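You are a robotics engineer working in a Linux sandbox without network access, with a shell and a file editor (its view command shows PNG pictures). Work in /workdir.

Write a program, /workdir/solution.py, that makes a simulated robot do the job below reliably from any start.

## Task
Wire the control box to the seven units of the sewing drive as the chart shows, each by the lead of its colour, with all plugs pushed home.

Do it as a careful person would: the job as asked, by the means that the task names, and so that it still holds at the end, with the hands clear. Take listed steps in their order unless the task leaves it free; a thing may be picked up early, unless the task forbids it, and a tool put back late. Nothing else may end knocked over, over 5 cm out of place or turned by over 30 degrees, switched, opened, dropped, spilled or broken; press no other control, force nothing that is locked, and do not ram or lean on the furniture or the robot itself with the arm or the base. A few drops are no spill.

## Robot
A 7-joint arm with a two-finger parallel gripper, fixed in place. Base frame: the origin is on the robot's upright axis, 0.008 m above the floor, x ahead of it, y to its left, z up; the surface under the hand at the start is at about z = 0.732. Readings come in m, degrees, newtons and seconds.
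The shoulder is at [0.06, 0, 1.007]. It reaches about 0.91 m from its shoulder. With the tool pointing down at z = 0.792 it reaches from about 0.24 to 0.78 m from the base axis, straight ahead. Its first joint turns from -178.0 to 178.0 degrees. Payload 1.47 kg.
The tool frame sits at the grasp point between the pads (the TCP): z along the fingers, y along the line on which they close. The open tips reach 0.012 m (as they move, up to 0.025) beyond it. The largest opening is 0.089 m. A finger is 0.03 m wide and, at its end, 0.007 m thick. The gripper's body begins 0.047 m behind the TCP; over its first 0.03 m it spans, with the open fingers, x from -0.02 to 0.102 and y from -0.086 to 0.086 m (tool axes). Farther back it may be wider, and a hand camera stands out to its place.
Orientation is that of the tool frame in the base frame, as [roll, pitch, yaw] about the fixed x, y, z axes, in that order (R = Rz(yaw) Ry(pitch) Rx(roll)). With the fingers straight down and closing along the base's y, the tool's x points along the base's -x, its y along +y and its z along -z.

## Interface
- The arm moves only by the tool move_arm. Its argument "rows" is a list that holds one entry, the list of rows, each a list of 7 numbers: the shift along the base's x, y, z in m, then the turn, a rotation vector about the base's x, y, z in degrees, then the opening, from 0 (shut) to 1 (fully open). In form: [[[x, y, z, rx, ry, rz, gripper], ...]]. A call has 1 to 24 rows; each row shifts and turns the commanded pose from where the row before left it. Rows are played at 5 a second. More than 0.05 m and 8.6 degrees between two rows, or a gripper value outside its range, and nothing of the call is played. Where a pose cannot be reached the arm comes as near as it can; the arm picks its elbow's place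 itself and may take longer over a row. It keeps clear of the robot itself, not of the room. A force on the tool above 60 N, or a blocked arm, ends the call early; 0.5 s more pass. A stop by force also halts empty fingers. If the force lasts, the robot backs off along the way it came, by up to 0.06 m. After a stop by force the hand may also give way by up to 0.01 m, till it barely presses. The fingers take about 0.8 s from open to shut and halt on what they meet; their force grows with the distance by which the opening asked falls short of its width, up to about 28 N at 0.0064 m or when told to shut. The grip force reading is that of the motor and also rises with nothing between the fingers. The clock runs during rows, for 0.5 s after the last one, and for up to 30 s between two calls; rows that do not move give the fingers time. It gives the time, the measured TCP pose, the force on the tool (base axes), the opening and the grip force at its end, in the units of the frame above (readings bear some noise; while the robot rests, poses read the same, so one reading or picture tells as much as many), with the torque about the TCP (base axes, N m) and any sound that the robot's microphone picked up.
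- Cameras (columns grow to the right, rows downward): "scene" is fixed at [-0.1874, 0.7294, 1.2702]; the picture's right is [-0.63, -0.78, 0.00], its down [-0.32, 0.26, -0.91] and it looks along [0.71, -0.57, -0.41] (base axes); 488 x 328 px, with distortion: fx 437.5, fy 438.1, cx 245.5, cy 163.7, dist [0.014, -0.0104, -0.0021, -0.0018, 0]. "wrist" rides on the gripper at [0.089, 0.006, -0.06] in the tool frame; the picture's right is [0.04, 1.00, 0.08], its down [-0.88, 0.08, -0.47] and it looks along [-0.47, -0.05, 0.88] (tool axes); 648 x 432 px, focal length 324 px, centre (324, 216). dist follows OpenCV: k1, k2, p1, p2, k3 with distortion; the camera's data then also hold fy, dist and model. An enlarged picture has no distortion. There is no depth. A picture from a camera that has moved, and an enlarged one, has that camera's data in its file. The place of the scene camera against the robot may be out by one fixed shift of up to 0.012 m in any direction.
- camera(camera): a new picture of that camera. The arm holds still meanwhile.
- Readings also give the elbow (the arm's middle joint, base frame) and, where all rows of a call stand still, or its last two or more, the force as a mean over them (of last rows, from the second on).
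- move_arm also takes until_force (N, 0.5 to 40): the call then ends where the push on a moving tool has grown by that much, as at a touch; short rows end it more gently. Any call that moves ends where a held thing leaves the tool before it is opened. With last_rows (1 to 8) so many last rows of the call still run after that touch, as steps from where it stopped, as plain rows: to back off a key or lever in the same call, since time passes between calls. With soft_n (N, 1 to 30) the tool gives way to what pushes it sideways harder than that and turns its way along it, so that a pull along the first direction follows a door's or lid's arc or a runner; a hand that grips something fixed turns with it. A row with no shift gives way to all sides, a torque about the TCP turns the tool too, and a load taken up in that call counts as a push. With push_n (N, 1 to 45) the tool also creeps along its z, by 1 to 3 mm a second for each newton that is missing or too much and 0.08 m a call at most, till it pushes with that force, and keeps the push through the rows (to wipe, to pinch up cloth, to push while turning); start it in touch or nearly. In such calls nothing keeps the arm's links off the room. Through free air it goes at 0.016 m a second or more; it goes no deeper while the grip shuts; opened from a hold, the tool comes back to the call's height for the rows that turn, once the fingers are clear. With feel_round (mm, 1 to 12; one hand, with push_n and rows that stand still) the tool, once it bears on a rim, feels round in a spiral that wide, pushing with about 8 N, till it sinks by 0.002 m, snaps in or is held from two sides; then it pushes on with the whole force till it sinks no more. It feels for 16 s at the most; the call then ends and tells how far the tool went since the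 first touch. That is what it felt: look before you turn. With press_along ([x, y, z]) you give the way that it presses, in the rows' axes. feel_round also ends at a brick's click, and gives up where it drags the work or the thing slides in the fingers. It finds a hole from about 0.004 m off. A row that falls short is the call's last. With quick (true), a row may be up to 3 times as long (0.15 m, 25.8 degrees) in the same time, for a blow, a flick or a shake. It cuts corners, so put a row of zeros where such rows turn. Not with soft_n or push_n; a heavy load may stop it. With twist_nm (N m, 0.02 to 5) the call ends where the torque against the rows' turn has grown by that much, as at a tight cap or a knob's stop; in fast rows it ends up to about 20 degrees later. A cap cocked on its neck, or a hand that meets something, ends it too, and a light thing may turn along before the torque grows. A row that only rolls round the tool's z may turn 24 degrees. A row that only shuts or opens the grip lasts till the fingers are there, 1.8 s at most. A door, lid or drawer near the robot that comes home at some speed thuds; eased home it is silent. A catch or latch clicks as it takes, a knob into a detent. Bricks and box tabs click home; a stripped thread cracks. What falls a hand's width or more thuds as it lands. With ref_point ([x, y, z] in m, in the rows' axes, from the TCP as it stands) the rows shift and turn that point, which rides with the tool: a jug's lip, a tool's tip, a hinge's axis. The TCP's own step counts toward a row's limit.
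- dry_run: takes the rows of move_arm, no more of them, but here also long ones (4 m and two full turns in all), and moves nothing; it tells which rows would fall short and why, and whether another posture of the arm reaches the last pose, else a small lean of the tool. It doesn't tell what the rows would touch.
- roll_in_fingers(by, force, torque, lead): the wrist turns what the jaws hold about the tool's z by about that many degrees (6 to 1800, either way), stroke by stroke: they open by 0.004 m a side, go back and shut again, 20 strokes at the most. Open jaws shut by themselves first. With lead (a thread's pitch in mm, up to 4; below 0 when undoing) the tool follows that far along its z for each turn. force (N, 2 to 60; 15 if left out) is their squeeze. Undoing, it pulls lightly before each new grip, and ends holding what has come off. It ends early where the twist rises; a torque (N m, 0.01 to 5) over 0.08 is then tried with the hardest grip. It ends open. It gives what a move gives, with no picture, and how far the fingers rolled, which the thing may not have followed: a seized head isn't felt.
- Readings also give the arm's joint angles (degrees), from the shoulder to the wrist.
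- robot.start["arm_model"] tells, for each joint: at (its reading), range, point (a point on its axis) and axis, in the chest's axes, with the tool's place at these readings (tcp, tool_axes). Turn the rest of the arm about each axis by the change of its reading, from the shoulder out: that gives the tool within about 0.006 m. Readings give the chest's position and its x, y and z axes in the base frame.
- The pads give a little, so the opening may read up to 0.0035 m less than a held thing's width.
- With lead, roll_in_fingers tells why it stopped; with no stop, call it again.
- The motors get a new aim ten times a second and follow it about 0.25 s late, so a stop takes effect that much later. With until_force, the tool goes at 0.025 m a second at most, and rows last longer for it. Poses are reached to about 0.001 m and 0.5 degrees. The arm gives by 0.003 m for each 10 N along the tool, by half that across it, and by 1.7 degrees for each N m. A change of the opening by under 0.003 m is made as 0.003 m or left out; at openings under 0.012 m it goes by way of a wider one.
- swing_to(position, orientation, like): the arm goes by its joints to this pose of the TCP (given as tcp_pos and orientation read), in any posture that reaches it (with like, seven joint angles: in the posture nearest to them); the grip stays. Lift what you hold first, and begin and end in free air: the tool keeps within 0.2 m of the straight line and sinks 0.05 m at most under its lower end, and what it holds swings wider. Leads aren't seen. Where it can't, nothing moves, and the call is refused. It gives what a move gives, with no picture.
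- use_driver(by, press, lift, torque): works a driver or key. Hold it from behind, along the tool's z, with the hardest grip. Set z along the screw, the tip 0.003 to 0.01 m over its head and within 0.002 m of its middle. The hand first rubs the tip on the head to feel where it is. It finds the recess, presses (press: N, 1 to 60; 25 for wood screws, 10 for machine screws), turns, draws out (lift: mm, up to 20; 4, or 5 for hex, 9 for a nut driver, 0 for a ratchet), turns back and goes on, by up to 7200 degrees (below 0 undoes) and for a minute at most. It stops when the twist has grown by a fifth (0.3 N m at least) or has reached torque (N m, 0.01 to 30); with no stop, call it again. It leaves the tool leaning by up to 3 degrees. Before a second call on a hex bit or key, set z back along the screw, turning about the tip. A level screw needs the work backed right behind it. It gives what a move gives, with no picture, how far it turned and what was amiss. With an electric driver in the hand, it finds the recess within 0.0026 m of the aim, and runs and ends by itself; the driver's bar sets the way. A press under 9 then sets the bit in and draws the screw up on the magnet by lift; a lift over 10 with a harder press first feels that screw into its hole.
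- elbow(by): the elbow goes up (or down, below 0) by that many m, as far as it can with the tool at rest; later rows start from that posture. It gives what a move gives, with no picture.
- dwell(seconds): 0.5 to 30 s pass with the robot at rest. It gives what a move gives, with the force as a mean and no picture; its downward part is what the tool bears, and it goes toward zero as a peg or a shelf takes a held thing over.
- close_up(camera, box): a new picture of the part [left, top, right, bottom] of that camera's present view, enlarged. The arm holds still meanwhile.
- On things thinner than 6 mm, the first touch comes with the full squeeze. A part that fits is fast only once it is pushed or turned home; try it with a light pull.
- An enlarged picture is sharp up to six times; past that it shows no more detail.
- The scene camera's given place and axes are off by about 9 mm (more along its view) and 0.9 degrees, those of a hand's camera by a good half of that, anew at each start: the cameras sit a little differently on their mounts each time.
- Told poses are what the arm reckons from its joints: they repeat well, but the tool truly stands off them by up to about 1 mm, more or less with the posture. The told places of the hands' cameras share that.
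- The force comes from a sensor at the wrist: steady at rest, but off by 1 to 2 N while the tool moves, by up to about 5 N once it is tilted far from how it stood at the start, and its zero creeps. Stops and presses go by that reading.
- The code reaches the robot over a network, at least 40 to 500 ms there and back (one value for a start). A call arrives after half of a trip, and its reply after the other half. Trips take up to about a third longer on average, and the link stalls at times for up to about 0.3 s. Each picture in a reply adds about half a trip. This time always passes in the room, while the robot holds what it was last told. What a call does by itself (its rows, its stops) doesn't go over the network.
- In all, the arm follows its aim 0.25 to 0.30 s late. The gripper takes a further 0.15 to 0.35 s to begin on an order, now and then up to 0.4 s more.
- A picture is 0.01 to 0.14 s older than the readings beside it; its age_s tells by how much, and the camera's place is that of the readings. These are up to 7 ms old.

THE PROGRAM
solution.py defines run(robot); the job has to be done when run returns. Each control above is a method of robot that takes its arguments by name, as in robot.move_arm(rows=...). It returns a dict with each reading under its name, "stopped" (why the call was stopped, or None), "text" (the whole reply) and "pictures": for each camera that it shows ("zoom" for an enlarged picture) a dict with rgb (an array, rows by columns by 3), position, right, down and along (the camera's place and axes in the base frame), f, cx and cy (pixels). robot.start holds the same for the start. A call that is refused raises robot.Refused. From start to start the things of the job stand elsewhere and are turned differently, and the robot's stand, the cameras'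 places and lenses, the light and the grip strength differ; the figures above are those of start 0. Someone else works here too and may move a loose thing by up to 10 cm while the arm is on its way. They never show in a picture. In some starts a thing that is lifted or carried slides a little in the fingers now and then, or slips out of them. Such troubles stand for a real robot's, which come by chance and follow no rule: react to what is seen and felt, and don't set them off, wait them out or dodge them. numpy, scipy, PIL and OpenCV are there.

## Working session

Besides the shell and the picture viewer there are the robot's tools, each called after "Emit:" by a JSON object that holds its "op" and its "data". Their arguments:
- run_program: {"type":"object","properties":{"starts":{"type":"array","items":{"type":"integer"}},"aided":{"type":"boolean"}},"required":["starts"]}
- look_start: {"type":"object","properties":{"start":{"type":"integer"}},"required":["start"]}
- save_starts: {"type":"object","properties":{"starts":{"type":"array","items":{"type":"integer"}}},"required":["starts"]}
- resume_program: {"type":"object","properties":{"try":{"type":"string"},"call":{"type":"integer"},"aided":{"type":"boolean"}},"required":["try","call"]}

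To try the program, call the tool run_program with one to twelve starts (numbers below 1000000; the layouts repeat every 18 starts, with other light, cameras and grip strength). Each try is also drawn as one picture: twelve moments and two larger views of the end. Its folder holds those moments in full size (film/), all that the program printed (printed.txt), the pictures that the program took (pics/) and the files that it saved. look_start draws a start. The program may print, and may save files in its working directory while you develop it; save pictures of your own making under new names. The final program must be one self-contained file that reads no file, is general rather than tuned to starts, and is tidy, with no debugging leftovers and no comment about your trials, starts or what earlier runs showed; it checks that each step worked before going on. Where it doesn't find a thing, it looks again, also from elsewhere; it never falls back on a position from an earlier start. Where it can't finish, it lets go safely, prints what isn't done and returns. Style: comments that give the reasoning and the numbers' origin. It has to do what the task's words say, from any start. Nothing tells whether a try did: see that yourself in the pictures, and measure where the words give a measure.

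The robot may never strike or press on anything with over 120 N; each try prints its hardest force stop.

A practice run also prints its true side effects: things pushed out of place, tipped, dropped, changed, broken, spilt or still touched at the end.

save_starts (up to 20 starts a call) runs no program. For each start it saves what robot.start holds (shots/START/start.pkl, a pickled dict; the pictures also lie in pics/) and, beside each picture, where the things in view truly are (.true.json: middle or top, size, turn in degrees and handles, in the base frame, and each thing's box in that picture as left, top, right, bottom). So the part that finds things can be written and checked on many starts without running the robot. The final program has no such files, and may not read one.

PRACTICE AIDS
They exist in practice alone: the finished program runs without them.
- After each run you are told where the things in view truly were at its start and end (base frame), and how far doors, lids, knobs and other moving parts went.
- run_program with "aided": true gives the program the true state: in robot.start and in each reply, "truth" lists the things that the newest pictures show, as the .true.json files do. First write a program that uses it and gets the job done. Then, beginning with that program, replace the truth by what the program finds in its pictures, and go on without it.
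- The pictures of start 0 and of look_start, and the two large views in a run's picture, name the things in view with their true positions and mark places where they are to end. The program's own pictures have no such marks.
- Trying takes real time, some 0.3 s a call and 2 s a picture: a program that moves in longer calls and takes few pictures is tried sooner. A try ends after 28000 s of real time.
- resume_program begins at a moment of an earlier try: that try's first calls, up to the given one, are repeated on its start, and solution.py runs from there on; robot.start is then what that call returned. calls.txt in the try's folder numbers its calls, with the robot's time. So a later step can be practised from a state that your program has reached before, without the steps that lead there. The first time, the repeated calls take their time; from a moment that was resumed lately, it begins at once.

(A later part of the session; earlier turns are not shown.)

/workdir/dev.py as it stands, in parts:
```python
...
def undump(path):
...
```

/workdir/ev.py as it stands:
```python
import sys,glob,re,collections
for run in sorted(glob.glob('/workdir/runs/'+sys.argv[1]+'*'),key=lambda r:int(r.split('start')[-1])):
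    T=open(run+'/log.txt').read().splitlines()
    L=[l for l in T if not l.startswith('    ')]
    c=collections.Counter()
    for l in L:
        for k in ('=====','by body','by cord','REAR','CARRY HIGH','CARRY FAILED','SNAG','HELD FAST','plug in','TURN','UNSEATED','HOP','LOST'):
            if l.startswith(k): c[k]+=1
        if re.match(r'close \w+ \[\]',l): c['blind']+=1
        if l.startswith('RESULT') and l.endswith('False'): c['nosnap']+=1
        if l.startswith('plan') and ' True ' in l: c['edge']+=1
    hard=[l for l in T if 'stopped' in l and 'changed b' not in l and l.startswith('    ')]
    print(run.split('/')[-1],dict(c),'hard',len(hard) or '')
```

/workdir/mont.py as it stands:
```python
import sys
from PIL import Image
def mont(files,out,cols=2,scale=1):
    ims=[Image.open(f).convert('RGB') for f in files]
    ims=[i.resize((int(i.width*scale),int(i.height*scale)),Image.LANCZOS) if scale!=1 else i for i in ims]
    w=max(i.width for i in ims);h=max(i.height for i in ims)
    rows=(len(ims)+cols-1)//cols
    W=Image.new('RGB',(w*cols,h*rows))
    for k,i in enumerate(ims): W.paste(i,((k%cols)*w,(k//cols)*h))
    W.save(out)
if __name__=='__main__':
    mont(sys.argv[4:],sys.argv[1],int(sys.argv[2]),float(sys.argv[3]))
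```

View /workdir/v/m.png

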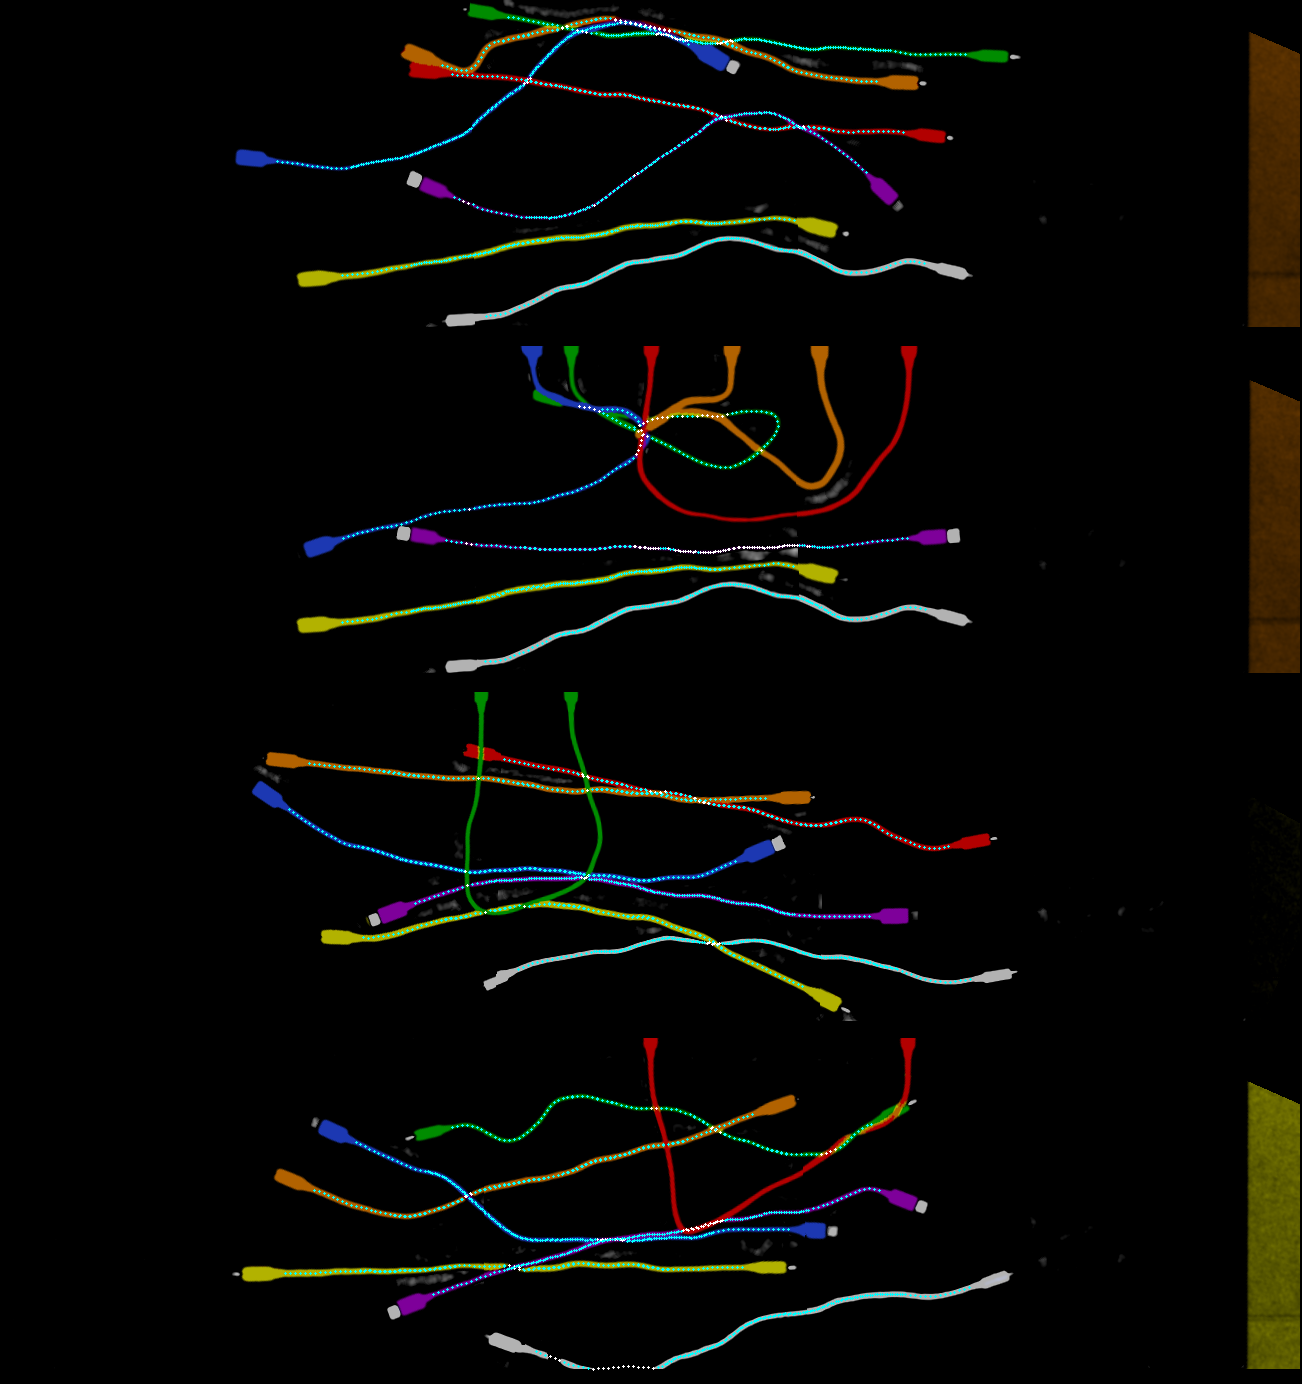

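Emit:
{"op": "run_program", "data": {"starts": [10,13,5,3,0,6,9,11,14,15,16,17], "aided": true}}

```text
start 10: the program ran to its end; ended at 1437 s after 753 calls; force stops 0; side effects: none; picture: runs/022_start10/film.png
truly, at the start (base frame, m): blue lead middle [0.324, 0.506, 0.747]; blue plug middle [0.123, 0.645, 0.747], turned 36.0 degrees; blue plug middle [0.506, 0.366, 0.747], turned -167.0 degrees; green lead middle [0.536, 0.362, 0.745]; green plug middle [0.384, 0.572, 0.747], turned 32.0 degrees; green plug middle [0.696, 0.16, 0.747], turned -141.0 degrees; yellow lead middle [0.273, 0.353, 0.744]; yellow plug middle [0.075, 0.519, 0.747], turned 46.0 degrees; yellow plug middle [0.455, 0.172, 0.747], turned -152.0 degrees; red lead middle [0.447, 0.363, 0.745]; red plug middle [0.303, 0.574, 0.747], turned 37.0 degrees; red plug middle [0.595, 0.154, 0.747], turned -144.0 degrees; white lead middle [0.345, 0.234, 0.744]; white plug middle [0.144, 0.384, 0.747], turned 47.0 degrees; white plug middle [0.51, 0.05, 0.747], turned -152.0 degrees; orange lead middle [0.475, 0.418, 0.745]
truly, at the end (base frame, m): blue lead middle [0.298, 0.534, 0.763]; blue plug middle [0.248, 0.725, 0.786], turned -47.0 degrees; blue plug middle [0.427, 0.525, 0.786], turned -47.0 degrees; green lead middle [0.404, 0.447, 0.767]; green plug middle [0.375, 0.583, 0.786], turned -46.0 degrees; green plug middle [0.451, 0.499, 0.786], turned -48.0 degrees; yellow lead middle [0.312, 0.469, 0.762]; yellow plug middle [0.318, 0.647, 0.786], turned -48.0 degrees; yellow plug middle [0.475, 0.473, 0.786], turned -48.0 degrees; red lead middle [0.496, 0.331, 0.762]; red plug middle [0.497, 0.445, 0.786], turned 131.0 degrees; red plug middle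 [0.675, 0.248, 0.786], turned 132.0 degrees; white lead middle [0.554, 0.225, 0.762]; white plug middle [0.521, 0.418, 0.786], turned -48.0 degrees; white plug middle [0.725, 0.192, 0.786], turned -48.0 degrees; orange lead middle [0.491, 0.385, 0.767]

start 13: the program ran to its end; ended at 1590 s after 921 calls; force stops 0; side effects: none; picture: runs/022_start13/film.png
truly, at the start (base frame, m): blue lead middle [0.212, 0.512, 0.749]; blue plug middle [0.091, 0.723, 0.752], turned 1.0 degrees; blue plug middle [0.401, 0.345, 0.752], turned -114.0 degrees; green lead middle [0.388, 0.49, 0.749]; green plug middle [0.254, 0.699, 0.752], turned 43.0 degrees; green plug middle [0.564, 0.356, 0.752], turned -79.0 degrees; yellow lead middle [0.212, 0.409, 0.75]; yellow plug middle [0.031, 0.583, 0.752], turned 38.0 degrees; yellow plug middle [0.335, 0.19, 0.752], turned -162.0 degrees; red lead middle [0.403, 0.399, 0.749]; red plug middle [0.262, 0.612, 0.752], turned 34.0 degrees; red plug middle [0.551, 0.198, 0.752], turned -125.0 degrees; white lead middle [0.307, 0.281, 0.749]; white plug middle [0.114, 0.442, 0.752], turned 68.0 degrees; white plug middle [0.472, 0.09, 0.752], turned -125.0 degrees; orange lead middle [0.282, 0.547, 0.75]
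truly, at the end (base frame, m): blue lead middle [0.207, 0.6, 0.764]; blue plug middle [0.153, 0.791, 0.789], turned -44.0 degrees; blue plug middle [0.345, 0.599, 0.789], turned -45.0 degrees; green lead middle [0.254, 0.54, 0.766]; green plug middle [0.288, 0.657, 0.789], turned -46.0 degrees; green plug middle [0.37, 0.575, 0.789], turned -43.0 degrees; yellow lead middle [0.232, 0.537, 0.769]; yellow plug middle [0.228, 0.717, 0.789], turned -45.0 degrees; yellow plug middle [0.394, 0.551, 0.789], turned -45.0 degrees; red lead middle [0.415, 0.386, 0.763]; red plug middle [0.417, 0.525, 0.789], turned -46.0 degrees; red plug middle [0.604, 0.338, 0.789], turned -45.0 degrees; white lead middle [0.468, 0.32, 0.767]; white plug middle [0.441, 0.501, 0.789], turned -45.0 degrees; white plug middle [0.658, 0.285, 0.789], turned -45.0 degrees; orange lead middle [0.399, 0.449, 0.778]

start 5: the program ran to its end; ended at 1975 s after 1099 calls; force stops 0; side effects: none; picture: runs/022_start5/film.png
truly, at the start (base frame, m): blue lead middle [0.425, 0.229, 0.739]; blue plug middle [0.521, 0.459, 0.741], turned -28.0 degrees; blue plug middle [0.394, -0.019, 0.741], turned 174.0 degrees; green lead middle [0.527, 0.122, 0.739]; green plug middle [0.514, 0.365, 0.741], turned 10.0 degrees; green plug middle [0.562, -0.126, 0.741], turned -171.0 degrees; yellow lead middle [0.374, 0.284, 0.738]; yellow plug middle [0.384, 0.542, 0.741], turned -3.0 degrees; yellow plug middle [0.36, 0.027, 0.741], turned 177.0 degrees; red lead middle [0.548, 0.005, 0.738]; red plug middle [0.589, 0.253, 0.741], turned -9.0 degrees; white lead middle [0.298, 0.054, 0.738]; white plug middle [0.302, 0.296, 0.741], turned -23.0 degrees; orange lead middle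 [0.476, 0.261, 0.738]; orange plug middle [0.476, 0.502, 0.741], turned -26.0 degrees; orange plug middle [0.528, 0.013, 0.741], turned -171.0 degrees
truly, at the end (base frame, m): blue lead middle [0.5, 0.341, 0.754]; blue plug middle [0.606, 0.51, 0.777], turned -92.0 degrees; blue plug middle [0.589, 0.238, 0.777], turned -92.0 degrees; green lead middle [0.5, 0.251, 0.758]; green plug middle [0.595, 0.321, 0.777], turned -94.0 degrees; green plug middle [0.588, 0.204, 0.778], turned -94.0 degrees; yellow lead middle [0.469, 0.298, 0.755]; yellow plug middle [0.6, 0.406, 0.777], turned -93.0 degrees; yellow plug middle [0.586, 0.17, 0.777], turned -93.0 degrees; red lead middle [0.484, 0.047, 0.758]; red plug middle [0.582, 0.136, 0.777], turned -93.0 degrees; red plug middle [0.566, -0.128, 0.777], turned -94.0 degrees; white lead middle [0.463, -0.039, 0.756]; white plug middle [0.58, 0.102, 0.778], turned -93.0 degrees; white plug middle [0.562, -0.203, 0.777], turned -94.0 degrees; orange lead middle [0.501, 0.097, 0.763]

start 3: the program ran to its end; ended at 1706 s after 1063 calls; force stops 0; side effects: none; picture: runs/022_start3/film.png
truly, at the start (base frame, m): blue lead middle [0.423, 0.168, 0.742]; blue plug middle [0.416, 0.413, 0.745], turned -28.0 degrees; blue plug middle [0.412, -0.082, 0.745], turned 168.0 degrees; green lead middle [0.589, 0.022, 0.742]; green plug middle [0.595, 0.28, 0.745], turned -2.0 degrees; green plug middle [0.581, -0.236, 0.745], turned 178.0 degrees; yellow lead middle [0.388, 0.229, 0.742]; yellow plug middle [0.39, 0.475, 0.745], turned -30.0 degrees; yellow plug middle [0.376, -0.022, 0.745], turned 172.0 degrees; red lead middle [0.55, 0.133, 0.742]; red plug middle [0.596, 0.361, 0.745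], turned -44.0 degrees; red plug middle [0.578, -0.116, 0.745], turned 179.0 degrees; white lead middle [0.347, 0.107, 0.742]; white plug middle [0.347, 0.355, 0.745], turned 21.0 degrees; white plug middle [0.336, -0.144, 0.745], turned -169.0 degrees; orange lead middle [0.522, 0.323, 0.742]
truly, at the end (base frame, m): blue lead middle [0.492, 0.396, 0.758]; blue plug middle [0.612, 0.533, 0.782], turned -90.0 degrees; blue plug middle [0.608, 0.262, 0.782], turned -91.0 degrees; green lead middle [0.498, 0.264, 0.755]; green plug middle [0.61, 0.343, 0.782], turned -90.0 degrees; green plug middle [0.609, 0.227, 0.782], turned -90.0 degrees; yellow lead middle [0.485, 0.314, 0.76]; yellow plug middle [0.611, 0.428, 0.782], turned -91.0 degrees; yellow plug middle [0.609, 0.193, 0.783], turned -91.0 degrees; red lead middle [0.496, 0.047, 0.756]; red plug middle [0.606, 0.158, 0.781], turned -90.0 degrees; red plug middle [0.603, -0.107, 0.782], turned -92.0 degrees; white lead middle [0.493, -0.03, 0.761]; white plug middle [0.606, 0.123, 0.783], turned -91.0 degrees; white plug middle [0.603, -0.182, 0.782], turned -91.0 degrees; orange lead middle [0.482, 0.035, 0.756]

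start 0: the program ran to its end; ended at 1662 s after 930 calls; force stops 0; side effects: none; picture: runs/022_start0/film.png
truly, at the start (base frame, m): blue lead middle [0.546, 0.271, 0.735]; blue plug middle [0.523, 0.527, 0.738], turned 4.0 degrees; blue plug middle [0.571, 0.018, 0.738], turned -167.0 degrees; green lead middle [0.526, 0.038, 0.735]; green plug middle [0.55, 0.294, 0.738], turned -12.0 degrees; green plug middle [0.506, -0.219, 0.738], turned 175.0 degrees; yellow lead middle [0.336, 0.111, 0.735]; yellow plug middle [0.335, 0.359, 0.738], turned 18.0 degrees; yellow plug middle [0.323, -0.125, 0.738], turned -138.0 degrees; red lead middle [0.477, 0.101, 0.737]; red plug middle [0.438, 0.344, 0.738], turned 18.0 degrees; red plug middle [0.41, -0.131, 0.738], turned 137.0 degrees; white lead middle [0.373, 0.014, 0.735]; white plug middle [0.393, 0.269, 0.738], turned -4.0 degrees; white plug middle [0.36, -0.242, 0.738], turned 178.0 degrees; orange lead middle [0.476, 0.194, 0.735]
truly, at the end (base frame, m): blue lead middle [0.521, 0.303, 0.749]; blue plug middle [0.564, 0.468, 0.776], turned -87.0 degrees; blue plug middle [0.576, 0.198, 0.776], turned -87.0 degrees; green lead middle [0.499, 0.171, 0.75]; green plug middle [0.573, 0.278, 0.776], turned -88.0 degrees; green plug middle [0.578, 0.163, 0.776], turned -88.0 degrees; yellow lead middle [0.45, 0.25, 0.752]; yellow plug middle [0.569, 0.363, 0.776], turned -88.0 degrees; yellow plug middle [0.579, 0.128, 0.776], turned -87.0 degrees; red lead middle [0.47, -0.055, 0.751]; red plug middle [0.579, 0.093, 0.776], turned -87.0 degrees; red plug middle [0.59, -0.171, 0.776], turned -88.0 degrees; white lead middle [0.476, -0.102, 0.757]; white plug middle [0.58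, 0.059, 0.776], turned -87.0 degrees; white plug middle [0.594, -0.246, 0.776], turned -88.0 degrees; orange lead middle [0.46, -0.06, 0.753]

start 6: the program ran to its end; ended at 1286 s after 774 calls; force stops 0; side effects: none; picture: runs/022_start6/film.png
truly, at the start (base frame, m): blue lead middle [0.405, 0.38, 0.743]; blue plug middle [0.299, 0.61, 0.746], turned 25.0 degrees; blue plug middle [0.579, 0.211, 0.746], turned -106.0 degrees; green lead middle [0.486, 0.4, 0.743]; green plug middle [0.352, 0.601, 0.746], turned 14.0 degrees; green plug middle [0.62, 0.203, 0.746], turned -175.0 degrees; yellow lead middle [0.29, 0.378, 0.745]; yellow plug middle [0.131, 0.579, 0.746], turned 44.0 degrees; yellow plug middle [0.434, 0.165, 0.747], turned -152.0 degrees; red lead middle [0.398, 0.306, 0.744]; red plug middle [0.612, 0.175, 0.746], turned -110.0 degrees; white lead middle [0.451, 0.19, 0.745]; white plug middle [0.238, 0.323, 0.746], turned 53.0 degrees; white plug middle [0.671, 0.089, 0.746], turned -91.0 degrees; orange lead middle [0.377, 0.409, 0.746]; orange plug middle [0.238, 0.618, 0.746], turned 43.0 degrees
truly, at the end (base frame, m): blue lead middle [0.375, 0.506, 0.77]; blue plug middle [0.306, 0.7, 0.783], turned -50.0 degrees; blue plug middle [0.478, 0.486, 0.783], turned -50.0 degrees; green lead middle [0.449, 0.403, 0.769]; green plug middle [0.426, 0.553, 0.782], turned -50.0 degrees; green plug middle [0.499, 0.461, 0.782], turned -52.0 degrees; yellow lead middle [0.351, 0.449, 0.76]; yellow plug middle [0.372, 0.619, 0.783], turned -51.0 degrees; yellow plug middle [0.521, 0.435, 0.783], turned -51.0 degrees; red lead middle [0.536, 0.228, 0.758]; red plug middle [0.54, 0.408, 0.782], turned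 -52.0 degrees; red plug middle [0.707, 0.202, 0.782], turned -51.0 degrees; white lead middle [0.576, 0.195, 0.761]; white plug middle [0.561, 0.382, 0.783], turned -51.0 degrees; white plug middle [0.754, 0.144, 0.782], turned -52.0 degrees; orange lead middle [0.508, 0.302, 0.76]

start 9: the program ran to its end; ended at 2271 s after 1479 calls; force stops 4, the hardest at 97 N; side effects: none; picture: runs/022_start9/film.png
truly, at the start (base frame, m): blue lead middle [0.429, 0.109, 0.746]; blue plug middle [0.412, 0.351, 0.75], turned 7.0 degrees; blue plug middle [0.425, -0.132, 0.749], turned -151.0 degrees; green lead middle [0.484, -0.012, 0.748]; green plug middle [0.562, 0.205, 0.749], turned -62.0 degrees; green plug middle [0.454, -0.263, 0.749], turned 167.0 degrees; yellow lead middle [0.372, 0.174, 0.746]; yellow plug middle [0.38, -0.083, 0.749], turned -170.0 degrees; red lead middle [0.508, 0.083, 0.746]; red plug middle [0.565, -0.155, 0.749], turned 178.0 degrees; white lead middle [0.338, 0.097, 0.746]; white plug middle [0.327, 0.353, 0.749], turned 2.0 degrees; white plug middle [0.348, -0.159, 0.749], turned -175.0 degrees; orange lead middle [0.478, 0.146, 0.746]; orange plug middle [0.478, -0.111, 0.749], turned -180.0 degrees; purple lead middle [0.388, -0.001, 0.746]
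truly, at the end (base frame, m): blue lead middle [0.483, 0.304, 0.761]; blue plug middle [0.606, 0.429, 0.787], turned -94.0 degrees; blue plug middle [0.591, 0.159, 0.787], turned -93.0 degrees; green lead middle [0.463, 0.18, 0.76]; green plug middle [0.596, 0.239, 0.787], turned -94.0 degrees; green plug middle [0.589, 0.124, 0.787], turned -93.0 degrees; yellow lead middle [0.493, 0.161, 0.774]; yellow plug middle [0.6, 0.323, 0.787], turned -93.0 degrees; yellow plug middle [0.587, 0.089, 0.787], turned -93.0 degrees; red lead middle [0.473, -0.037, 0.763]; red plug middle [0.582, 0.054, 0.786], turned 88.0 degrees; red plug middle [0.567, -0.211, 0.787], turned 87.0 degrees; white lead middle [0.334, 0.097, 0.746]; white plug middle [0.327, 0.353, 0.749], turned 2.0 degrees; white plug middle [0.338, -0.159, 0.749], turned -179.0 degrees; orange lead middle [0.477, -0.012, 0.764]
Not done: the yellow lead is not in port 3.
Not done: the white lead is not in port 5.
Not done: the white lead is not in the unit for port 5.

start 11: the program ran to its end; ended at 1432 s after 829 calls; force stops 0; side effects: none; picture: runs/022_start11/film.png
truly, at the start (base frame, m): blue lead middle [0.207, 0.506, 0.754]; blue plug middle [0.029, 0.656, 0.755], turned 17.0 degrees; blue plug middle [0.438, 0.424, 0.755], turned -123.0 degrees; green lead middle [0.313, 0.438, 0.754]; green plug middle [0.111, 0.593, 0.755], turned 45.0 degrees; green plug middle [0.481, 0.264, 0.755], turned -177.0 degrees; yellow lead middle [0.122, 0.358, 0.753]; yellow plug middle [-0.081, 0.471, 0.755], turned 94.0 degrees; yellow plug middle [0.288, 0.174, 0.755], turned -117.0 degrees; red lead middle [0.304, 0.433, 0.754]; red plug middle [0.165, 0.642, 0.755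], turned 55.0 degrees; red plug middle [0.448, 0.224, 0.755], turned -156.0 degrees; white lead middle [0.245, 0.256, 0.752]; white plug middle [0.036, 0.402, 0.755], turned 55.0 degrees; white plug middle [0.452, 0.107, 0.755], turned -125.0 degrees; orange lead middle [0.23, 0.481, 0.753]
truly, at the end (base frame, m): blue lead middle [0.083, 0.59, 0.77]; blue plug middle [0.026, 0.772, 0.791], turned -39.0 degrees; blue plug middle [0.234, 0.595, 0.791], turned -40.0 degrees; green lead middle [0.17, 0.495, 0.768]; green plug middle [0.17, 0.65, 0.791], turned -40.0 degrees; green plug middle [0.261, 0.573, 0.791], turned -39.0 degrees; yellow lead middle [0.142, 0.526, 0.773]; yellow plug middle [0.106, 0.705, 0.792], turned -35.0 degrees; yellow plug middle [0.286, 0.551, 0.792], turned 141.0 degrees; red lead middle [0.322, 0.379, 0.766]; red plug middle [0.309, 0.528, 0.791], turned -40.0 degrees; red plug middle [0.511, 0.357, 0.791], turned -42.0 degrees; white lead middle [0.369, 0.372, 0.781]; white plug middle [0.335, 0.506, 0.791], turned -41.0 degrees; white plug middle [0.569, 0.308, 0.791], turned -41.0 degrees; orange lead middle [0.291, 0.402, 0.769]

start 14: the program ran to its end; ended at 1751 s after 1104 calls; force stops 0; side effects: none; picture: runs/022_start14/film.png
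truly, at the start (base frame, m): blue lead middle [0.268, 0.34, 0.741]; blue plug middle [0.045, 0.461, 0.745], turned 54.0 degrees; blue plug middle [0.462, 0.184, 0.745], turned -142.0 degrees; green lead middle [0.514, 0.346, 0.742]; green plug middle [0.318, 0.505, 0.744], turned 64.0 degrees; green plug middle [0.684, 0.155, 0.744], turned -148.0 degrees; yellow lead middle [0.204, 0.301, 0.742]; yellow plug middle [0.002, 0.461, 0.744], turned 56.0 degrees; yellow plug middle [0.409, 0.144, 0.744], turned -124.0 degrees; red lead middle [0.54, 0.276, 0.742]; red plug middle [0.349, 0.433, 0.745], turned 63.0 degrees; red plug middle [0.702, 0.089, 0.744], turned -159.0 degrees; white lead middle [0.231, 0.2, 0.741]; white plug middle [0.076, 0.377, 0.744], turned -6.0 degrees; white plug middle [0.419, 0.031, 0.744], turned -135.0 degrees; orange lead middle [0.325, 0.434, 0.741]
truly, at the end (base frame, m): blue lead middle [0.209, 0.476, 0.76]; blue plug middle [0.194, 0.655, 0.782], turned -44.0 degrees; blue plug middle [0.39, 0.467, 0.782], turned -44.0 degrees; green lead middle [0.354, 0.364, 0.763]; green plug middle [0.331, 0.523, 0.782], turned -43.0 degrees; green plug middle [0.415, 0.443, 0.782], turned -44.0 degrees; yellow lead middle [0.269, 0.41, 0.761]; yellow plug middle [0.269, 0.582, 0.782], turned -45.0 degrees; yellow plug middle [0.44, 0.419, 0.782], turned -44.0 degrees; red lead middle [0.476, 0.248, 0.756]; red plug middle [0.463, 0.394, 0.782], turned -44.0 degrees; red plug middle [0.654, 0.21, 0.782], turned -45.0 degrees; white lead middle [0.526, 0.18, 0.759]; white plug middle [0.488, 0.37, 0.782], turned -43.0 degrees; white plug middle [0.708, 0.158, 0.782], turned -44.0 degrees; orange lead middle [0.465, 0.272, 0.754]

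start 15: the program ran to its end; ended at 2367 s after 1313 calls; force stops 0; side effects: none; picture: runs/022_start15/film.png
truly, at the start (base frame, m): blue lead middle [0.38, 0.238, 0.749]; blue plug middle [0.365, 0.495, 0.752], turned 3.0 degrees; blue plug middle [0.39, -0.018, 0.752], turned -177.0 degrees; green lead middle [0.449, 0.135, 0.749]; green plug middle [0.399, 0.387, 0.752], turned 11.0 degrees; green plug middle [0.497, -0.118, 0.752], turned -168.0 degrees; yellow lead middle [0.321, 0.156, 0.75]; yellow plug middle [0.319, 0.41, 0.752], turned -8.0 degrees; yellow plug middle [0.321, -0.098, 0.752], turned 171.0 degrees; red lead middle [0.432, 0.079, 0.75]; red plug middle [0.463, 0.333, 0.752], turned -5.0 degrees; red plug middle [0.399, -0.174, 0.752], turned 172.0 degrees; white lead middle [0.333, 0.068, 0.751]; white plug middle [0.349, 0.321, 0.752], turned 5.0 degrees; white plug middle [0.28, -0.18, 0.752], turned 161.0 degrees; orange lead middle [0.529, 0.214, 0.749]
truly, at the end (base frame, m): blue lead middle [0.44, 0.343, 0.76]; blue plug middle [0.536, 0.491, 0.789], turned -87.0 degrees; blue plug middle [0.337, 0.289, 0.754], turned 20.0 degrees; green lead middle [0.426, 0.227, 0.761]; green plug middle [0.543, 0.301, 0.789], turned -88.0 degrees; green plug middle [0.546, 0.183, 0.789], turned -88.0 degrees; yellow lead middle [0.498, 0.198, 0.79]; yellow plug middle [0.54, 0.385, 0.789], turned 93.0 degrees; yellow plug middle [0.548, 0.149, 0.789], turned 93.0 degrees; red lead middle [0.433, -0.021, 0.766]; red plug middle [0.547, 0.116, 0.788], turned 97.0 degrees; red plug middle [0.556, -0.149, 0.788], turned 61.0 degrees; white lead middle [0.529, -0.034, 0.788]; white plug middle [0.548, 0.081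, 0.789], turned -85.0 degrees; white plug middle [0.559, -0.223, 0.789], turned -92.0 degrees; orange lead middle [0.43, 0.019, 0.763]
Not done: the blue lead is not in port 1.

start 16: the program ran to its end; ended at 1535 s after 914 calls; force stops 0; side effects: none; picture: runs/022_start16/film.png
truly, at the start (base frame, m): blue lead middle [0.516, 0.164, 0.752]; blue plug middle [0.558, 0.417, 0.755], turned -9.0 degrees; blue plug middle [0.465, -0.089, 0.755], turned 169.0 degrees; green lead middle [0.545, -0.027, 0.752]; green plug middle [0.585, 0.225, 0.755], turned -14.0 degrees; green plug middle [0.579, -0.265, 0.755], turned -140.0 degrees; yellow lead middle [0.505, 0.15, 0.753]; yellow plug middle [0.597, 0.387, 0.755], turned -6.0 degrees; yellow plug middle [0.4, -0.084, 0.755], turned 147.0 degrees; red lead middle [0.542, -0.091, 0.754]; red plug middle [0.552, 0.158, 0.755], turned -8.0 degrees; red plug middle [0.446, -0.311, 0.755], turned 136.0 degrees; white lead middle [0.367, -0.142, 0.752]; white plug middle [0.393, 0.1, 0.755], turned -29.0 degrees; white plug middle [0.422, -0.388, 0.755], turned -170.0 degrees; orange lead middle [0.604, 0.1, 0.752]
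truly, at the end (base frame, m): blue lead middle [0.562, 0.247, 0.77]; blue plug middle [0.692, 0.372, 0.792], turned 85.0 degrees; blue plug middle [0.668, 0.101, 0.792], turned 85.0 degrees; green lead middle [0.564, 0.083, 0.768]; green plug middle [0.675, 0.183, 0.792], turned -95.0 degrees; green plug middle [0.665, 0.066, 0.792], turned -94.0 degrees; yellow lead middle [0.566, 0.125, 0.769]; yellow plug middle [0.683, 0.267, 0.792], turned -94.0 degrees; yellow plug middle [0.662, 0.032, 0.792], turned -94.0 degrees; red lead middle [0.596, -0.088, 0.776]; red plug middle [0.657, -0.002, 0.792], turned -91.0 degrees; red plug middle [0.634, -0.265, 0.792], turned 85.0 degrees; white lead middle [0.531, -0.178, 0.769]; white plug middle [0.654, -0.036, 0.792], turned -94.0 degrees; white plug middle [0.627, -0.34, 0.792], turned -95.0 degrees; orange lead middle [0.535, -0.079, 0.765]

start 17: the program ran to its end; ended at 1308 s after 881 calls; force stops 0; side effects: none; picture: runs/022_start17/film.png
truly, at the start (base frame, m): blue lead middle [0.393, -0.187, 0.735]; blue plug middle [0.57, 0.0, 0.738], turned -45.0 degrees; blue plug middle [0.203, -0.359, 0.738], turned 126.0 degrees; green lead middle [0.436, -0.284, 0.736]; green plug middle [0.623, -0.146, 0.738], turned -68.0 degrees; green plug middle [0.328, -0.49, 0.738], turned 108.0 degrees; yellow lead middle [0.338, -0.153, 0.735]; yellow plug middle [0.497, 0.048, 0.738], turned -37.0 degrees; yellow plug middle [0.151, -0.328, 0.738], turned 130.0 degrees; red lead middle [0.301, -0.329, 0.735]; red plug middle [0.467, -0.134, 0.738], turned -41.0 degrees; red plug middle [0.133, -0.523, 0.738], turned 139.0 degrees; white lead middle [0.261, -0.198, 0.736]; white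 plug middle [0.391, 0.012, 0.738], turned -42.0 degrees; white plug middle [0.101, -0.389, 0.738], turned 119.0 degrees; orange lead middle [0.512, -0.165, 0.735]
truly, at the end (base frame, m): blue lead middle [0.556, -0.045, 0.751]; blue plug middle [0.735, -0.013, 0.775], turned -129.0 degrees; blue plug middle [0.564, -0.224, 0.775], turned -130.0 degrees; green lead middle [0.465, -0.169, 0.749]; green plug middle [0.616, -0.161, 0.775], turned -129.0 degrees; green plug middle [0.543, -0.251, 0.775], turned -129.0 degrees; yellow lead middle [0.49, -0.188, 0.768]; yellow plug middle [0.669, -0.095, 0.775], turned -128.0 degrees; yellow plug middle [0.521, -0.278, 0.775], turned -129.0 degrees; red lead middle [0.322, -0.336, 0.749]; red plug middle [0.498, -0.304, 0.775], turned -129.0 degrees; red plug middle [0.331, -0.51, 0.775], turned -129.0 degrees; white lead middle [0.308, -0.372, 0.757]; white plug middle [0.476, -0.331, 0.775], turned -129.0 degrees; white plug middle [0.284, -0.568, 0.775], turned -129.0 degrees; orange lead middle [0.355, -0.304, 0.749]
```

```bash
cd /workdir; cp -r src src_v3; python3 ev.py 022; for k in 9 15; do echo == $k; grep '^=====\|^RESULT\|^UNSEATED' runs/022_start$k/log.txt | tr '\n' ';' ; echo; done; grep -h '^RESEAT' runs/022*/log.txt
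```

```text
022_start0 {'=====': 15, 'by body': 6, 'plug in': 14, 'by cord': 6, 'blind': 2, 'edge': 3, 'TURN': 1} hard 1
022_start3 {'=====': 18, 'plug in': 15, 'by body': 5, 'by cord': 11, 'blind': 3} hard 
022_start5 {'=====': 20, 'by cord': 7, 'plug in': 14, 'HELD FAST': 2, 'by body': 5, 'blind': 10} hard 1
022_start6 {'=====': 15, 'plug in': 14, 'by body': 2} hard 
022_start9 {'=====': 28, 'by cord': 12, 'plug in': 14, 'by body': 9, 'blind': 41, 'REAR': 3, 'CARRY HIGH': 1, 'CARRY FAILED': 1, 'nosnap': 2, 'HELD FAST': 2, 'SNAG': 8} hard 9
022_start10 {'=====': 17, 'by cord': 3, 'blind': 6, 'plug in': 14, 'by body': 1} hard 
022_start11 {'=====': 15, 'plug in': 14, 'by body': 2, 'by cord': 4, 'HELD FAST': 1, 'blind': 1} hard 1
022_start13 {'=====': 17, 'by cord': 6, 'blind': 4, 'plug in': 14, 'by body': 7} hard 
022_start14 {'=====': 17, 'by body': 4, 'plug in': 15, 'by cord': 4, 'CARRY HIGH': 1, 'CARRY FAILED': 1, 'blind': 2, 'REAR': 2} hard 
022_start15 {'=====': 20, 'plug in': 13, 'by cord': 7, 'blind': 6, 'edge': 19, 'by body': 3, 'TURN': 16, 'REAR': 2, 'HELD FAST': 2} hard 
022_start16 {'=====': 16, 'plug in': 14, 'REAR': 1, 'by cord': 3, 'by body': 3, 'blind': 2} hard 
022_start17 {'=====': 16, 'by body': 4, 'by cord': 2, 'plug in': 15, 'blind': 1, 'CARRY HIGH': 1, 'CARRY FAILED': 1} hard 3
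== 9
===== 57.4 the unit for port 4 red;RESULT the unit for port 4 red True;===== 148.7 port 4 red;===== 333.5 the unit for port 2 green;RESULT the unit for port 2 green True;===== 434.8 port 4 red;RESULT port 4 red True;===== 497.6 port 2 green;RESULT port 2 green True;===== 598.0 the unit for port 6 orange;RESULT the unit for port 6 orange True;===== 687.9 port 6 orange;RESULT port 6 orange True;===== 812.6 the unit for port 1 blue;RESULT the unit for port 1 blue True;===== 874.8 port 1 blue;===== 959.1 port 5 white;===== 983.1 port 1 blue;===== 1168.7 the unit for port 7 purple;RESULT the unit for port 7 purple True;===== 1230.2 port 1 blue;RESULT port 1 blue True;===== 1322.2 port 7 purple;===== 1387.0 port 7 purple;RESULT port 7 purple True;===== 1450.2 the unit for port 3 yellow;RESULT the unit for port 3 yellow True;===== 1511.9 port 3 yellow;===== 1574.6 port 3 yellow;RESULT port 3 yellow False;===== 1671.3 port 3 yellow;RESULT port 3 yellow False;===== 1765.4 port 3 yellow;===== 1796.0 port 3 yellow;===== 1847.3 port 3 yellow;===== 1909.7 port 3 yellow;===== 1968.6 port 3 yellow;===== 1982.4 port 3 yellow;===== 2047.3 port 3 yellow;===== 2191.1 port 3 yellow;===== 2225.6 port 3 yellow;
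== 15
===== 71.7 the unit for port 6 orange;RESULT the unit for port 6 orange True;===== 147.9 port 6 orange;RESULT port 6 orange True;===== 235.8 the unit for port 2 green;RESULT the unit for port 2 green True;===== 317.9 port 2 green;RESULT port 2 green True;===== 404.6 the unit for port 4 red;RESULT the unit for port 4 red True;===== 480.0 port 4 red;RESULT port 4 red True;===== 584.4 the unit for port 1 blue;RESULT the unit for port 1 blue True;===== 669.4 port 1 blue;===== 725.7 port 1 blue;===== 781.2 port 5 white;RESULT port 5 white True;===== 869.8 port 1 blue;===== 1095.3 port 1 blue;===== 1299.1 the unit for port 5 white;RESULT the unit for port 5 white True;===== 1378.5 port 1 blue;===== 1608.1 the unit for port 3 yellow;RESULT the unit for port 3 yellow True;===== 1745.8 port 3 yellow;===== 1925.5 port 3 yellow;RESULT port 3 yellow True;===== 1982.3 port 1 blue;===== 2049.1 the unit for port 7 purple;RESULT the unit for port 7 purple True;===== 2128.6 port 7 purple;RESULT port 7 purple True;
RESEAT 0.0112 [-0.17, 0.09, 0.02]
RESEAT 0.0121 [-0.16, -0.35, -0.07]
RESEAT 0.0107 [-0.32, -0.28, -0.23]
RESEAT 0.0112 [-0.13, 0.04, 0.42]
RESEAT 0.0118 [-0.43, 0.09, 0.39]
RESEAT 0.0112 [-0.27, 0.77, 0.16]
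RESEAT 0.0113 [-0.32, 0.1, 0.31]
RESEAT 0.0116 [0.16, 0.66, 0.08]
RESEAT 0.0112 [0.08, 0.21, 0.22]
RESEAT 0.0112 [-0.67, 0.03, 0.13]
RESEAT 0.0116 [-0.05, -0.33, 0.22]
RESEAT 0.0116 [-0.31, 0.07, -0.53]
```

```bash
cd /workdir && grep -v '^    \|^stock\|^seated\|^truth' runs/022_start9/log.txt | awk '/===== 1511.9/,0' | cut -c1-420 | head -90
```

```text
===== 1511.9 port 3 yellow
close yellow [([-0.1398, 0.2095, 0.006], -86, 0.96, '')]
plan 7 False (7, 0, 0) 0
take 7 0 False height 0.0005 width 0.0116 wanted 0.0117
plug in port 3 yellow [0.0211, -0.0, 0.0239] 7 0.0
held yellow [0.04, -0.46, 0.5] -0.5 0.6434
profile 15.0:0(0,-0) 13.8:0(-0,-0) 11.8:0(-0,0) 10.8:1(0,0) 9.2:2(0,0) [0.1, 9.2, -0.4]
profile 7.7:2(-1,-2) 6.0:2(-0,-0) 5.1:4(0,0) 4.1:5(0,1) 2.8:5(-1,2) 2.7:5(-0,0) 1.7:6(0,1) 1.0:5(0,1)S -0.1:6(0,-0)S -0.9:8(0,2)S [-0.2, -0.9, 0.2]
===== 1574.6 port 3 yellow
RESEAT 0.0116 [-0.05, -0.33, 0.22]
profile -0.5:3(-0,1) -0.6:7(-0,3) -0.7:8(-0,2) -0.8:11(-1,3) -0.8:12(0,1) -1.0:17(-1,3) -1.1:18(-1,2) -1.4:20(-0,2) -1.6:21(-0,2) -2.4:23(0,2) -3.5:23(-1,2) [0.1, -3.5, 0.7]
REAR PUSH
regrip 0.0071 [-0.02, 0.02, 0.36]
profile 11.7:-0(0,0) 10.3:-1(0,0) 8.9:-0(-0,0) 7.4:-0(0,0) 5.4:-0(0,0) 4.3:-0(-0,0) 2.4:0(-0,0) 1.4:0(0,0) -0.5:0(1,-0) -1.8:2(2,1) -2.1:4(1,1) -2.0:4(1,1) -2.1:4(2,0) [-1.5, -2.1, 2.1]
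profile -1.9:9(1,4) -2.0:10(1,4) -2.4:12(1,3) -2.6:12(1,2) -2.4:17(0,4) -2.9:17(0,2) -2.8:20(0,2) -3.0:23(-1,2) -3.1:25(-1,3) -3.3:28(-1,4) -3.4:29(-0,1) -3.4:33(-0,3) -3.5:34(-0,2) -3.7:37(0,4) -3.8:35(1,2) -3.8:36(-0,4) -3.9:36(0,3) -4.0:36(1,3) -4.1:37(1,4) -4.1:37(1,4) -4.2:35(1,2) -4.0:5(1,3) -4.0:5(0,1) -4.2:9(0,2) -4.3:10(1,2) -4.5:12(-0,3) -4.7:16(-0,3) -4.8:17(-0,2) -5.0:19(-0,2) -5.1:22(0,3) [-0.1, -5.1, 7.
RESULT port 3 yellow False
===== 1671.3 port 3 yellow
RESEAT 0.0116 [-0.31, 0.07, -0.53]
profile 1.2:3(0,1) 0.9:8(-1,3) 0.8:9(-1,2) 0.7:12(0,4) 0.6:13(-0,2) 0.1:17(-1,3) 0.0:19(-1,2) -0.3:21(-1,2) -0.3:22(-0,1) -1.1:22(0,2) -2.2:23(-0,1) -3.3:24(-0,1) [0.0, -3.3, 0.5]
REAR PUSH
regrip 0.0071 [0.36, -0.72, -0.16]
profile 9.5:-0(-1,-0) 8.3:-1(-1,-0) 6.7:-0(-0,0) 5.2:-0(-0,0) 3.0:-0(0,0) 2.3:0(0,0) 0.4:1(1,0) -1.1:2(1,1) -1.9:2(2,1) -2.0:4(2,2) -2.0:4(1,1) -2.1:6(1,1) [-1.3, -2.1, 2.0]
profile -1.7:9(1,4) -1.9:13(-0,5) -2.2:13(0,2) -2.4:15(0,3) -2.5:18(1,2) -2.9:20(-0,3) -2.9:22(-1,3) -3.0:25(-0,3) -3.1:26(-0,2) -3.2:29(0,2) -3.3:31(-1,4) -3.5:34(0,3) -3.6:35(-1,2) -3.6:36(-0,2) -3.6:36(0,3) -3.7:37(0,4) -3.8:37(0,4) -3.8:37(1,4) -3.9:37(1,4) -4.0:36(1,3) -4.1:36(0,3) -3.7:4(0,1) -3.8:5(-0,2) -3.9:8(-0,2) -4.1:9(-0,2) -4.5:13(-0,3) -4.6:14(-0,3) -4.9:18(-1,3) -4.9:19(-0,3) -5.0:21(-1,3) -5.2:24(-1,
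RESULT port 3 yellow False
===== 1765.4 port 3 yellow
close yellow []
close yellow []
by cord [0.0429, 0.064, 0.0022] [-0.0068, 0.1198, 0.0] [0.0397, 0.1169, 0.003] 1.9177 -0.0158 0.0024
take 0 0 False height 0.0397 width 0.0 wanted 0.0075
close yellow []
close yellow []
===== 1796.0 port 3 yellow
close yellow []
close yellow []
by cord [0.0446, 0.0939, 0.0022] [0.0203, 0.0979, 0.0] [0.0482, 0.0976, 0.003] -5.6514 -0.025 0.0042
take 0 0 False height 0.0008 width 0.0024 wanted 0.0075
HELD FAST 0.0024
close yellow []
close yellow []
===== 1847.3 port 3 yellow
close yellow []
close yellow []
by cord [0.057, 0.1222, 0.0022] [-0.0034, 0.0599, 0.0] [0.0462, 0.0557, 0.003] 8.2464 -0.0438 0.0112
spread 0.005
spread 0.0045
take 0 0 False height 0.0041 width 0.0024 wanted 0.0075
HELD FAST 0.0024
close yellow []
close yellow []
===== 1909.7 port 3 yellow
close yellow []
close yellow []
by cord [0.1925, 0.1944, 0.0022] [0.0057, -0.0998, 0.0] [0.0469, 0.0555, 0.003] 2.552 -0.05 0.0424
spread 0.0043
spread 0.0043
take 0 0 False height 0.0045 width 0.0031 wanted 0.0075
close yellow []
close yellow []
===== 1968.6 port 3 yellow
close yellow []
close yellow []
===== 1982.4 port 3 yellow
close yellow []
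close yellow []
by cord [0.2005, 0.1593, 0.0022] [0.0251, -0.076, 0.0] [0.0449, 0.0527, 0.003] 5.548 -0.0726 0.0262
spread 0.004
spread 0.0042
take 0 0 False height 0.0042 width 0.0027 wanted 0.0075
close yellow []
close yellow []
===== 2047.3 port 3 yellow
close yellow []
close yellow []
by cord [0.1361, 0.1852, 0.0022] [0.0057, -0.0998, 0.0] [0.0417, 0.0386, 0.003] -11.201 -0.0818 0.0226
spread 0.0037
spread 0.0023
take 0 0 False height 0.0008 width 0.0027 wanted 0.0075
close yellow []
close yellow [([-0.0733, 0.1624, 0.006], -68, 0.48, ''), ([-0.0119, 0.1854, 0.006], 109, 0.47, '')]
plan 7 False (7, 0, 313) 0
by body 209.0 159 0.02 [-0.0586, 0.1372, 0.006] -20.0 0.0182
take 0 0 True height 0.079 width 0.0037 wanted 0.0117
SNAG [-8.7, -12.7, -1.7]
SNAG [-8.2, -13.1, -2.2]
SNAG [-8.0, -12.0, -3.0]
SNAG [-7.5, -12.1, -3.2]
SNAG [-8.1, -12.8, -3.4]
SNAG [-7.5, -12.2, -4.1]
SNAG [-7.5, -11.7, -4.5]
SNAG [-7.1, -11.4, -4.9]
```

```bash
cd /workdir && cat pic.py; grep -v '^    \|^seated\|^truth' runs/022_start9/log.txt | awk '/===== 874.8/,/===== 1168/' | cut -c1-300 | head -40
```

```text
#!/usr/bin/env python3
"""pic.py RUN t0-t1[,t0-t1...] [cols scale]: montage of the program's pictures between robot times; z suffix = zooms only"""
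import sys,glob,os
from mont import mont
run=glob.glob('/workdir/runs/'+sys.argv[1])[0]
calls=[l.split() for l in open(run+'/calls.txt')]
cs=[c for c in calls if len(c)>3 and c[3] in('camera','close_up')]
fs=sorted(glob.glob(run+'/pics/*.png'),key=lambda f:int(os.path.basename(f).split('_')[0]))
fs=[f for f in fs if not os.path.basename(f).startswith('000_')]
cs=cs[-len(fs):];fs=fs[-len(cs):];sel=[]
for r in sys.argv[2].split(','):
    z=r.endswith('z');t0,t1=map(float,r.rstrip('z').split('-'))
    sel+=[(c,f) for c,f in zip(cs,fs) if t0<=float(c[1])<=t1 and (not z or 'zoom' in f)]
print([(c[0],c[1]) for c,f in sel])
mont([f for c,f in sel],'/workdir/v/m.png',int(sys.argv[3]) if len(sys.argv)>3 else 3,float(sys.argv[4]) if len(sys.argv)>4 else .62)
===== 874.8 port 1 blue
close blue [([-0.0552, 0.1843, 0.006], -77, 0.92, '')]
plan 7 False (7, 0, 282) 1
by body 295 295 0.0 [-0.0512, 0.1236, 0.006] 20.0 0.0256
take 0 0 True height 0.005 width 0.015 wanted 0.0145
close blue [([-0.0459, 0.1271, 0.006], -58, 1.0, '')]
plan 7 False (7, 0, 0) 0
take 7 0 False height 0.0007 width 0.015 wanted 0.0145
plug in port 1 blue [0.0207, 0.0, 0.024] 7 0.0
CARRY HIGH 0.015 [1.4, -4.0, -0.7]
CARRY FAILED 0.015 stopped in row 2: the force on the tool changed by as much as was asked; the commanded pose now lies on the row's line, as far along as the tool got
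stock {'blue': [(0.03, 0.12, -24, 0.88)], 'yellow': [(-0.145, 0.211, -79, 0.93), (0.364, 0.232, 92, 0.81)], 'white': [(0.03, 0.104, 109, 0.0)], 'purple': [(-0.321, 0.195, -89, 0.98), (0.128, 0.23, 95, 0.0)]}
===== 959.1 port 5 white
close white []
close white []
stock {'blue': [(0.03, 0.12, -23, 0.89)], 'yellow': [(-0.146, 0.211, -79, 0.94), (0.365, 0.233, 93, 0.79)], 'white': [(0.028, 0.106, 125, 0.0)], 'purple': [(-0.32, 0.195, -89, 0.98), (0.126, 0.23, 96, 0.0)]}
===== 983.1 port 1 blue
close blue [([0.0307, 0.1254, 0.006], -26, 0.61, '')]
plan 7 False (7, 0, 277) 0
by body 251.0 211 -0.016 [-0.045, 0.1064, 0.006] -40.0 0.023
take 0 0 True height 0.0068 width 0.015 wanted 0.0145
close blue []
close blue [([-0.0039, 0.1308, 0.006], -42, 0.9, '')]
plan 7 False (7, 0, 78) 0
spread 0.0067
spread 0.0075
take 7 0 False height 0.0074 width 0.015 wanted 0.0145
close blue [([-0.0014, 0.133, 0.006], -40, 0.96, '')]
plan 7 False (7, 0, 173) 1
by body 20.0 0 0.008 [-0.0615, 0.092, 0.006] -60.0 0.0188
take 0 0 False height 0.0006 width 0.015 wanted 0.0145
close blue []
close blue [([-0.001, 0.1291, 0.006], -45, 0.76, '')]
plan 7 False (7, 0, 69) 0
spread 0.0042
spread 0.0043
take 7 0 False height 0.0041 width 0.015 wanted 0.0145
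close blue [([-0.0011, 0.1306, 0.006], -44, 1.0, '')]
plan 7 False (7, 0, 125) 0
by cord [0.045, 0.1778, 0.0022] [0.0799, 0.0046, 0.0] [0.0603, 0.1705, 0.006] -30.0119 -0.0018 0.0024
```

```bash
cd /workdir && cat > t31.py <<'EOF'
exec(open('dev.py').read())
for r in sorted(glob.glob('runs/02[12]_start*')):
    views,bench,pal,S=undump(sorted(glob.glob(r+'/stock*.pkl'))[0])
    print(r,bench.depth)
EOF
python3 t31.py; python3 pic.py 022_start9 40-57,1750-1766 3 .8
```

```text
runs/021_start1 0.33400000000000013
runs/021_start10 0.3290000000000001
runs/021_start12 0.33400000000000013
runs/021_start13 0.3310000000000001
runs/021_start2 0.33200000000000013
runs/021_start3 0.3310000000000001
runs/021_start4 0.3310000000000001
runs/021_start5 0.33300000000000013
runs/021_start7 0.3310000000000001
runs/021_start8 0.33300000000000013
runs/022_start0 0.3310000000000001
runs/022_start10 0.3290000000000001
runs/022_start11 0.33400000000000013
runs/022_start13 0.3310000000000001
runs/022_start14 0.33200000000000013
runs/022_start15 0.33300000000000013
runs/022_start16 0.33300000000000013
runs/022_start17 0.3310000000000001
runs/022_start3 0.33200000000000013
runs/022_start5 0.33300000000000013
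runs/022_start6 0.33400000000000013
runs/022_start9 0.23300000000000004
[('30', '44.1'), ('32', '46.6'), ('34', '49.2'), ('1170', '1760.5'), ('1172', '1763.0'), ('1174', '1765.5')]
```

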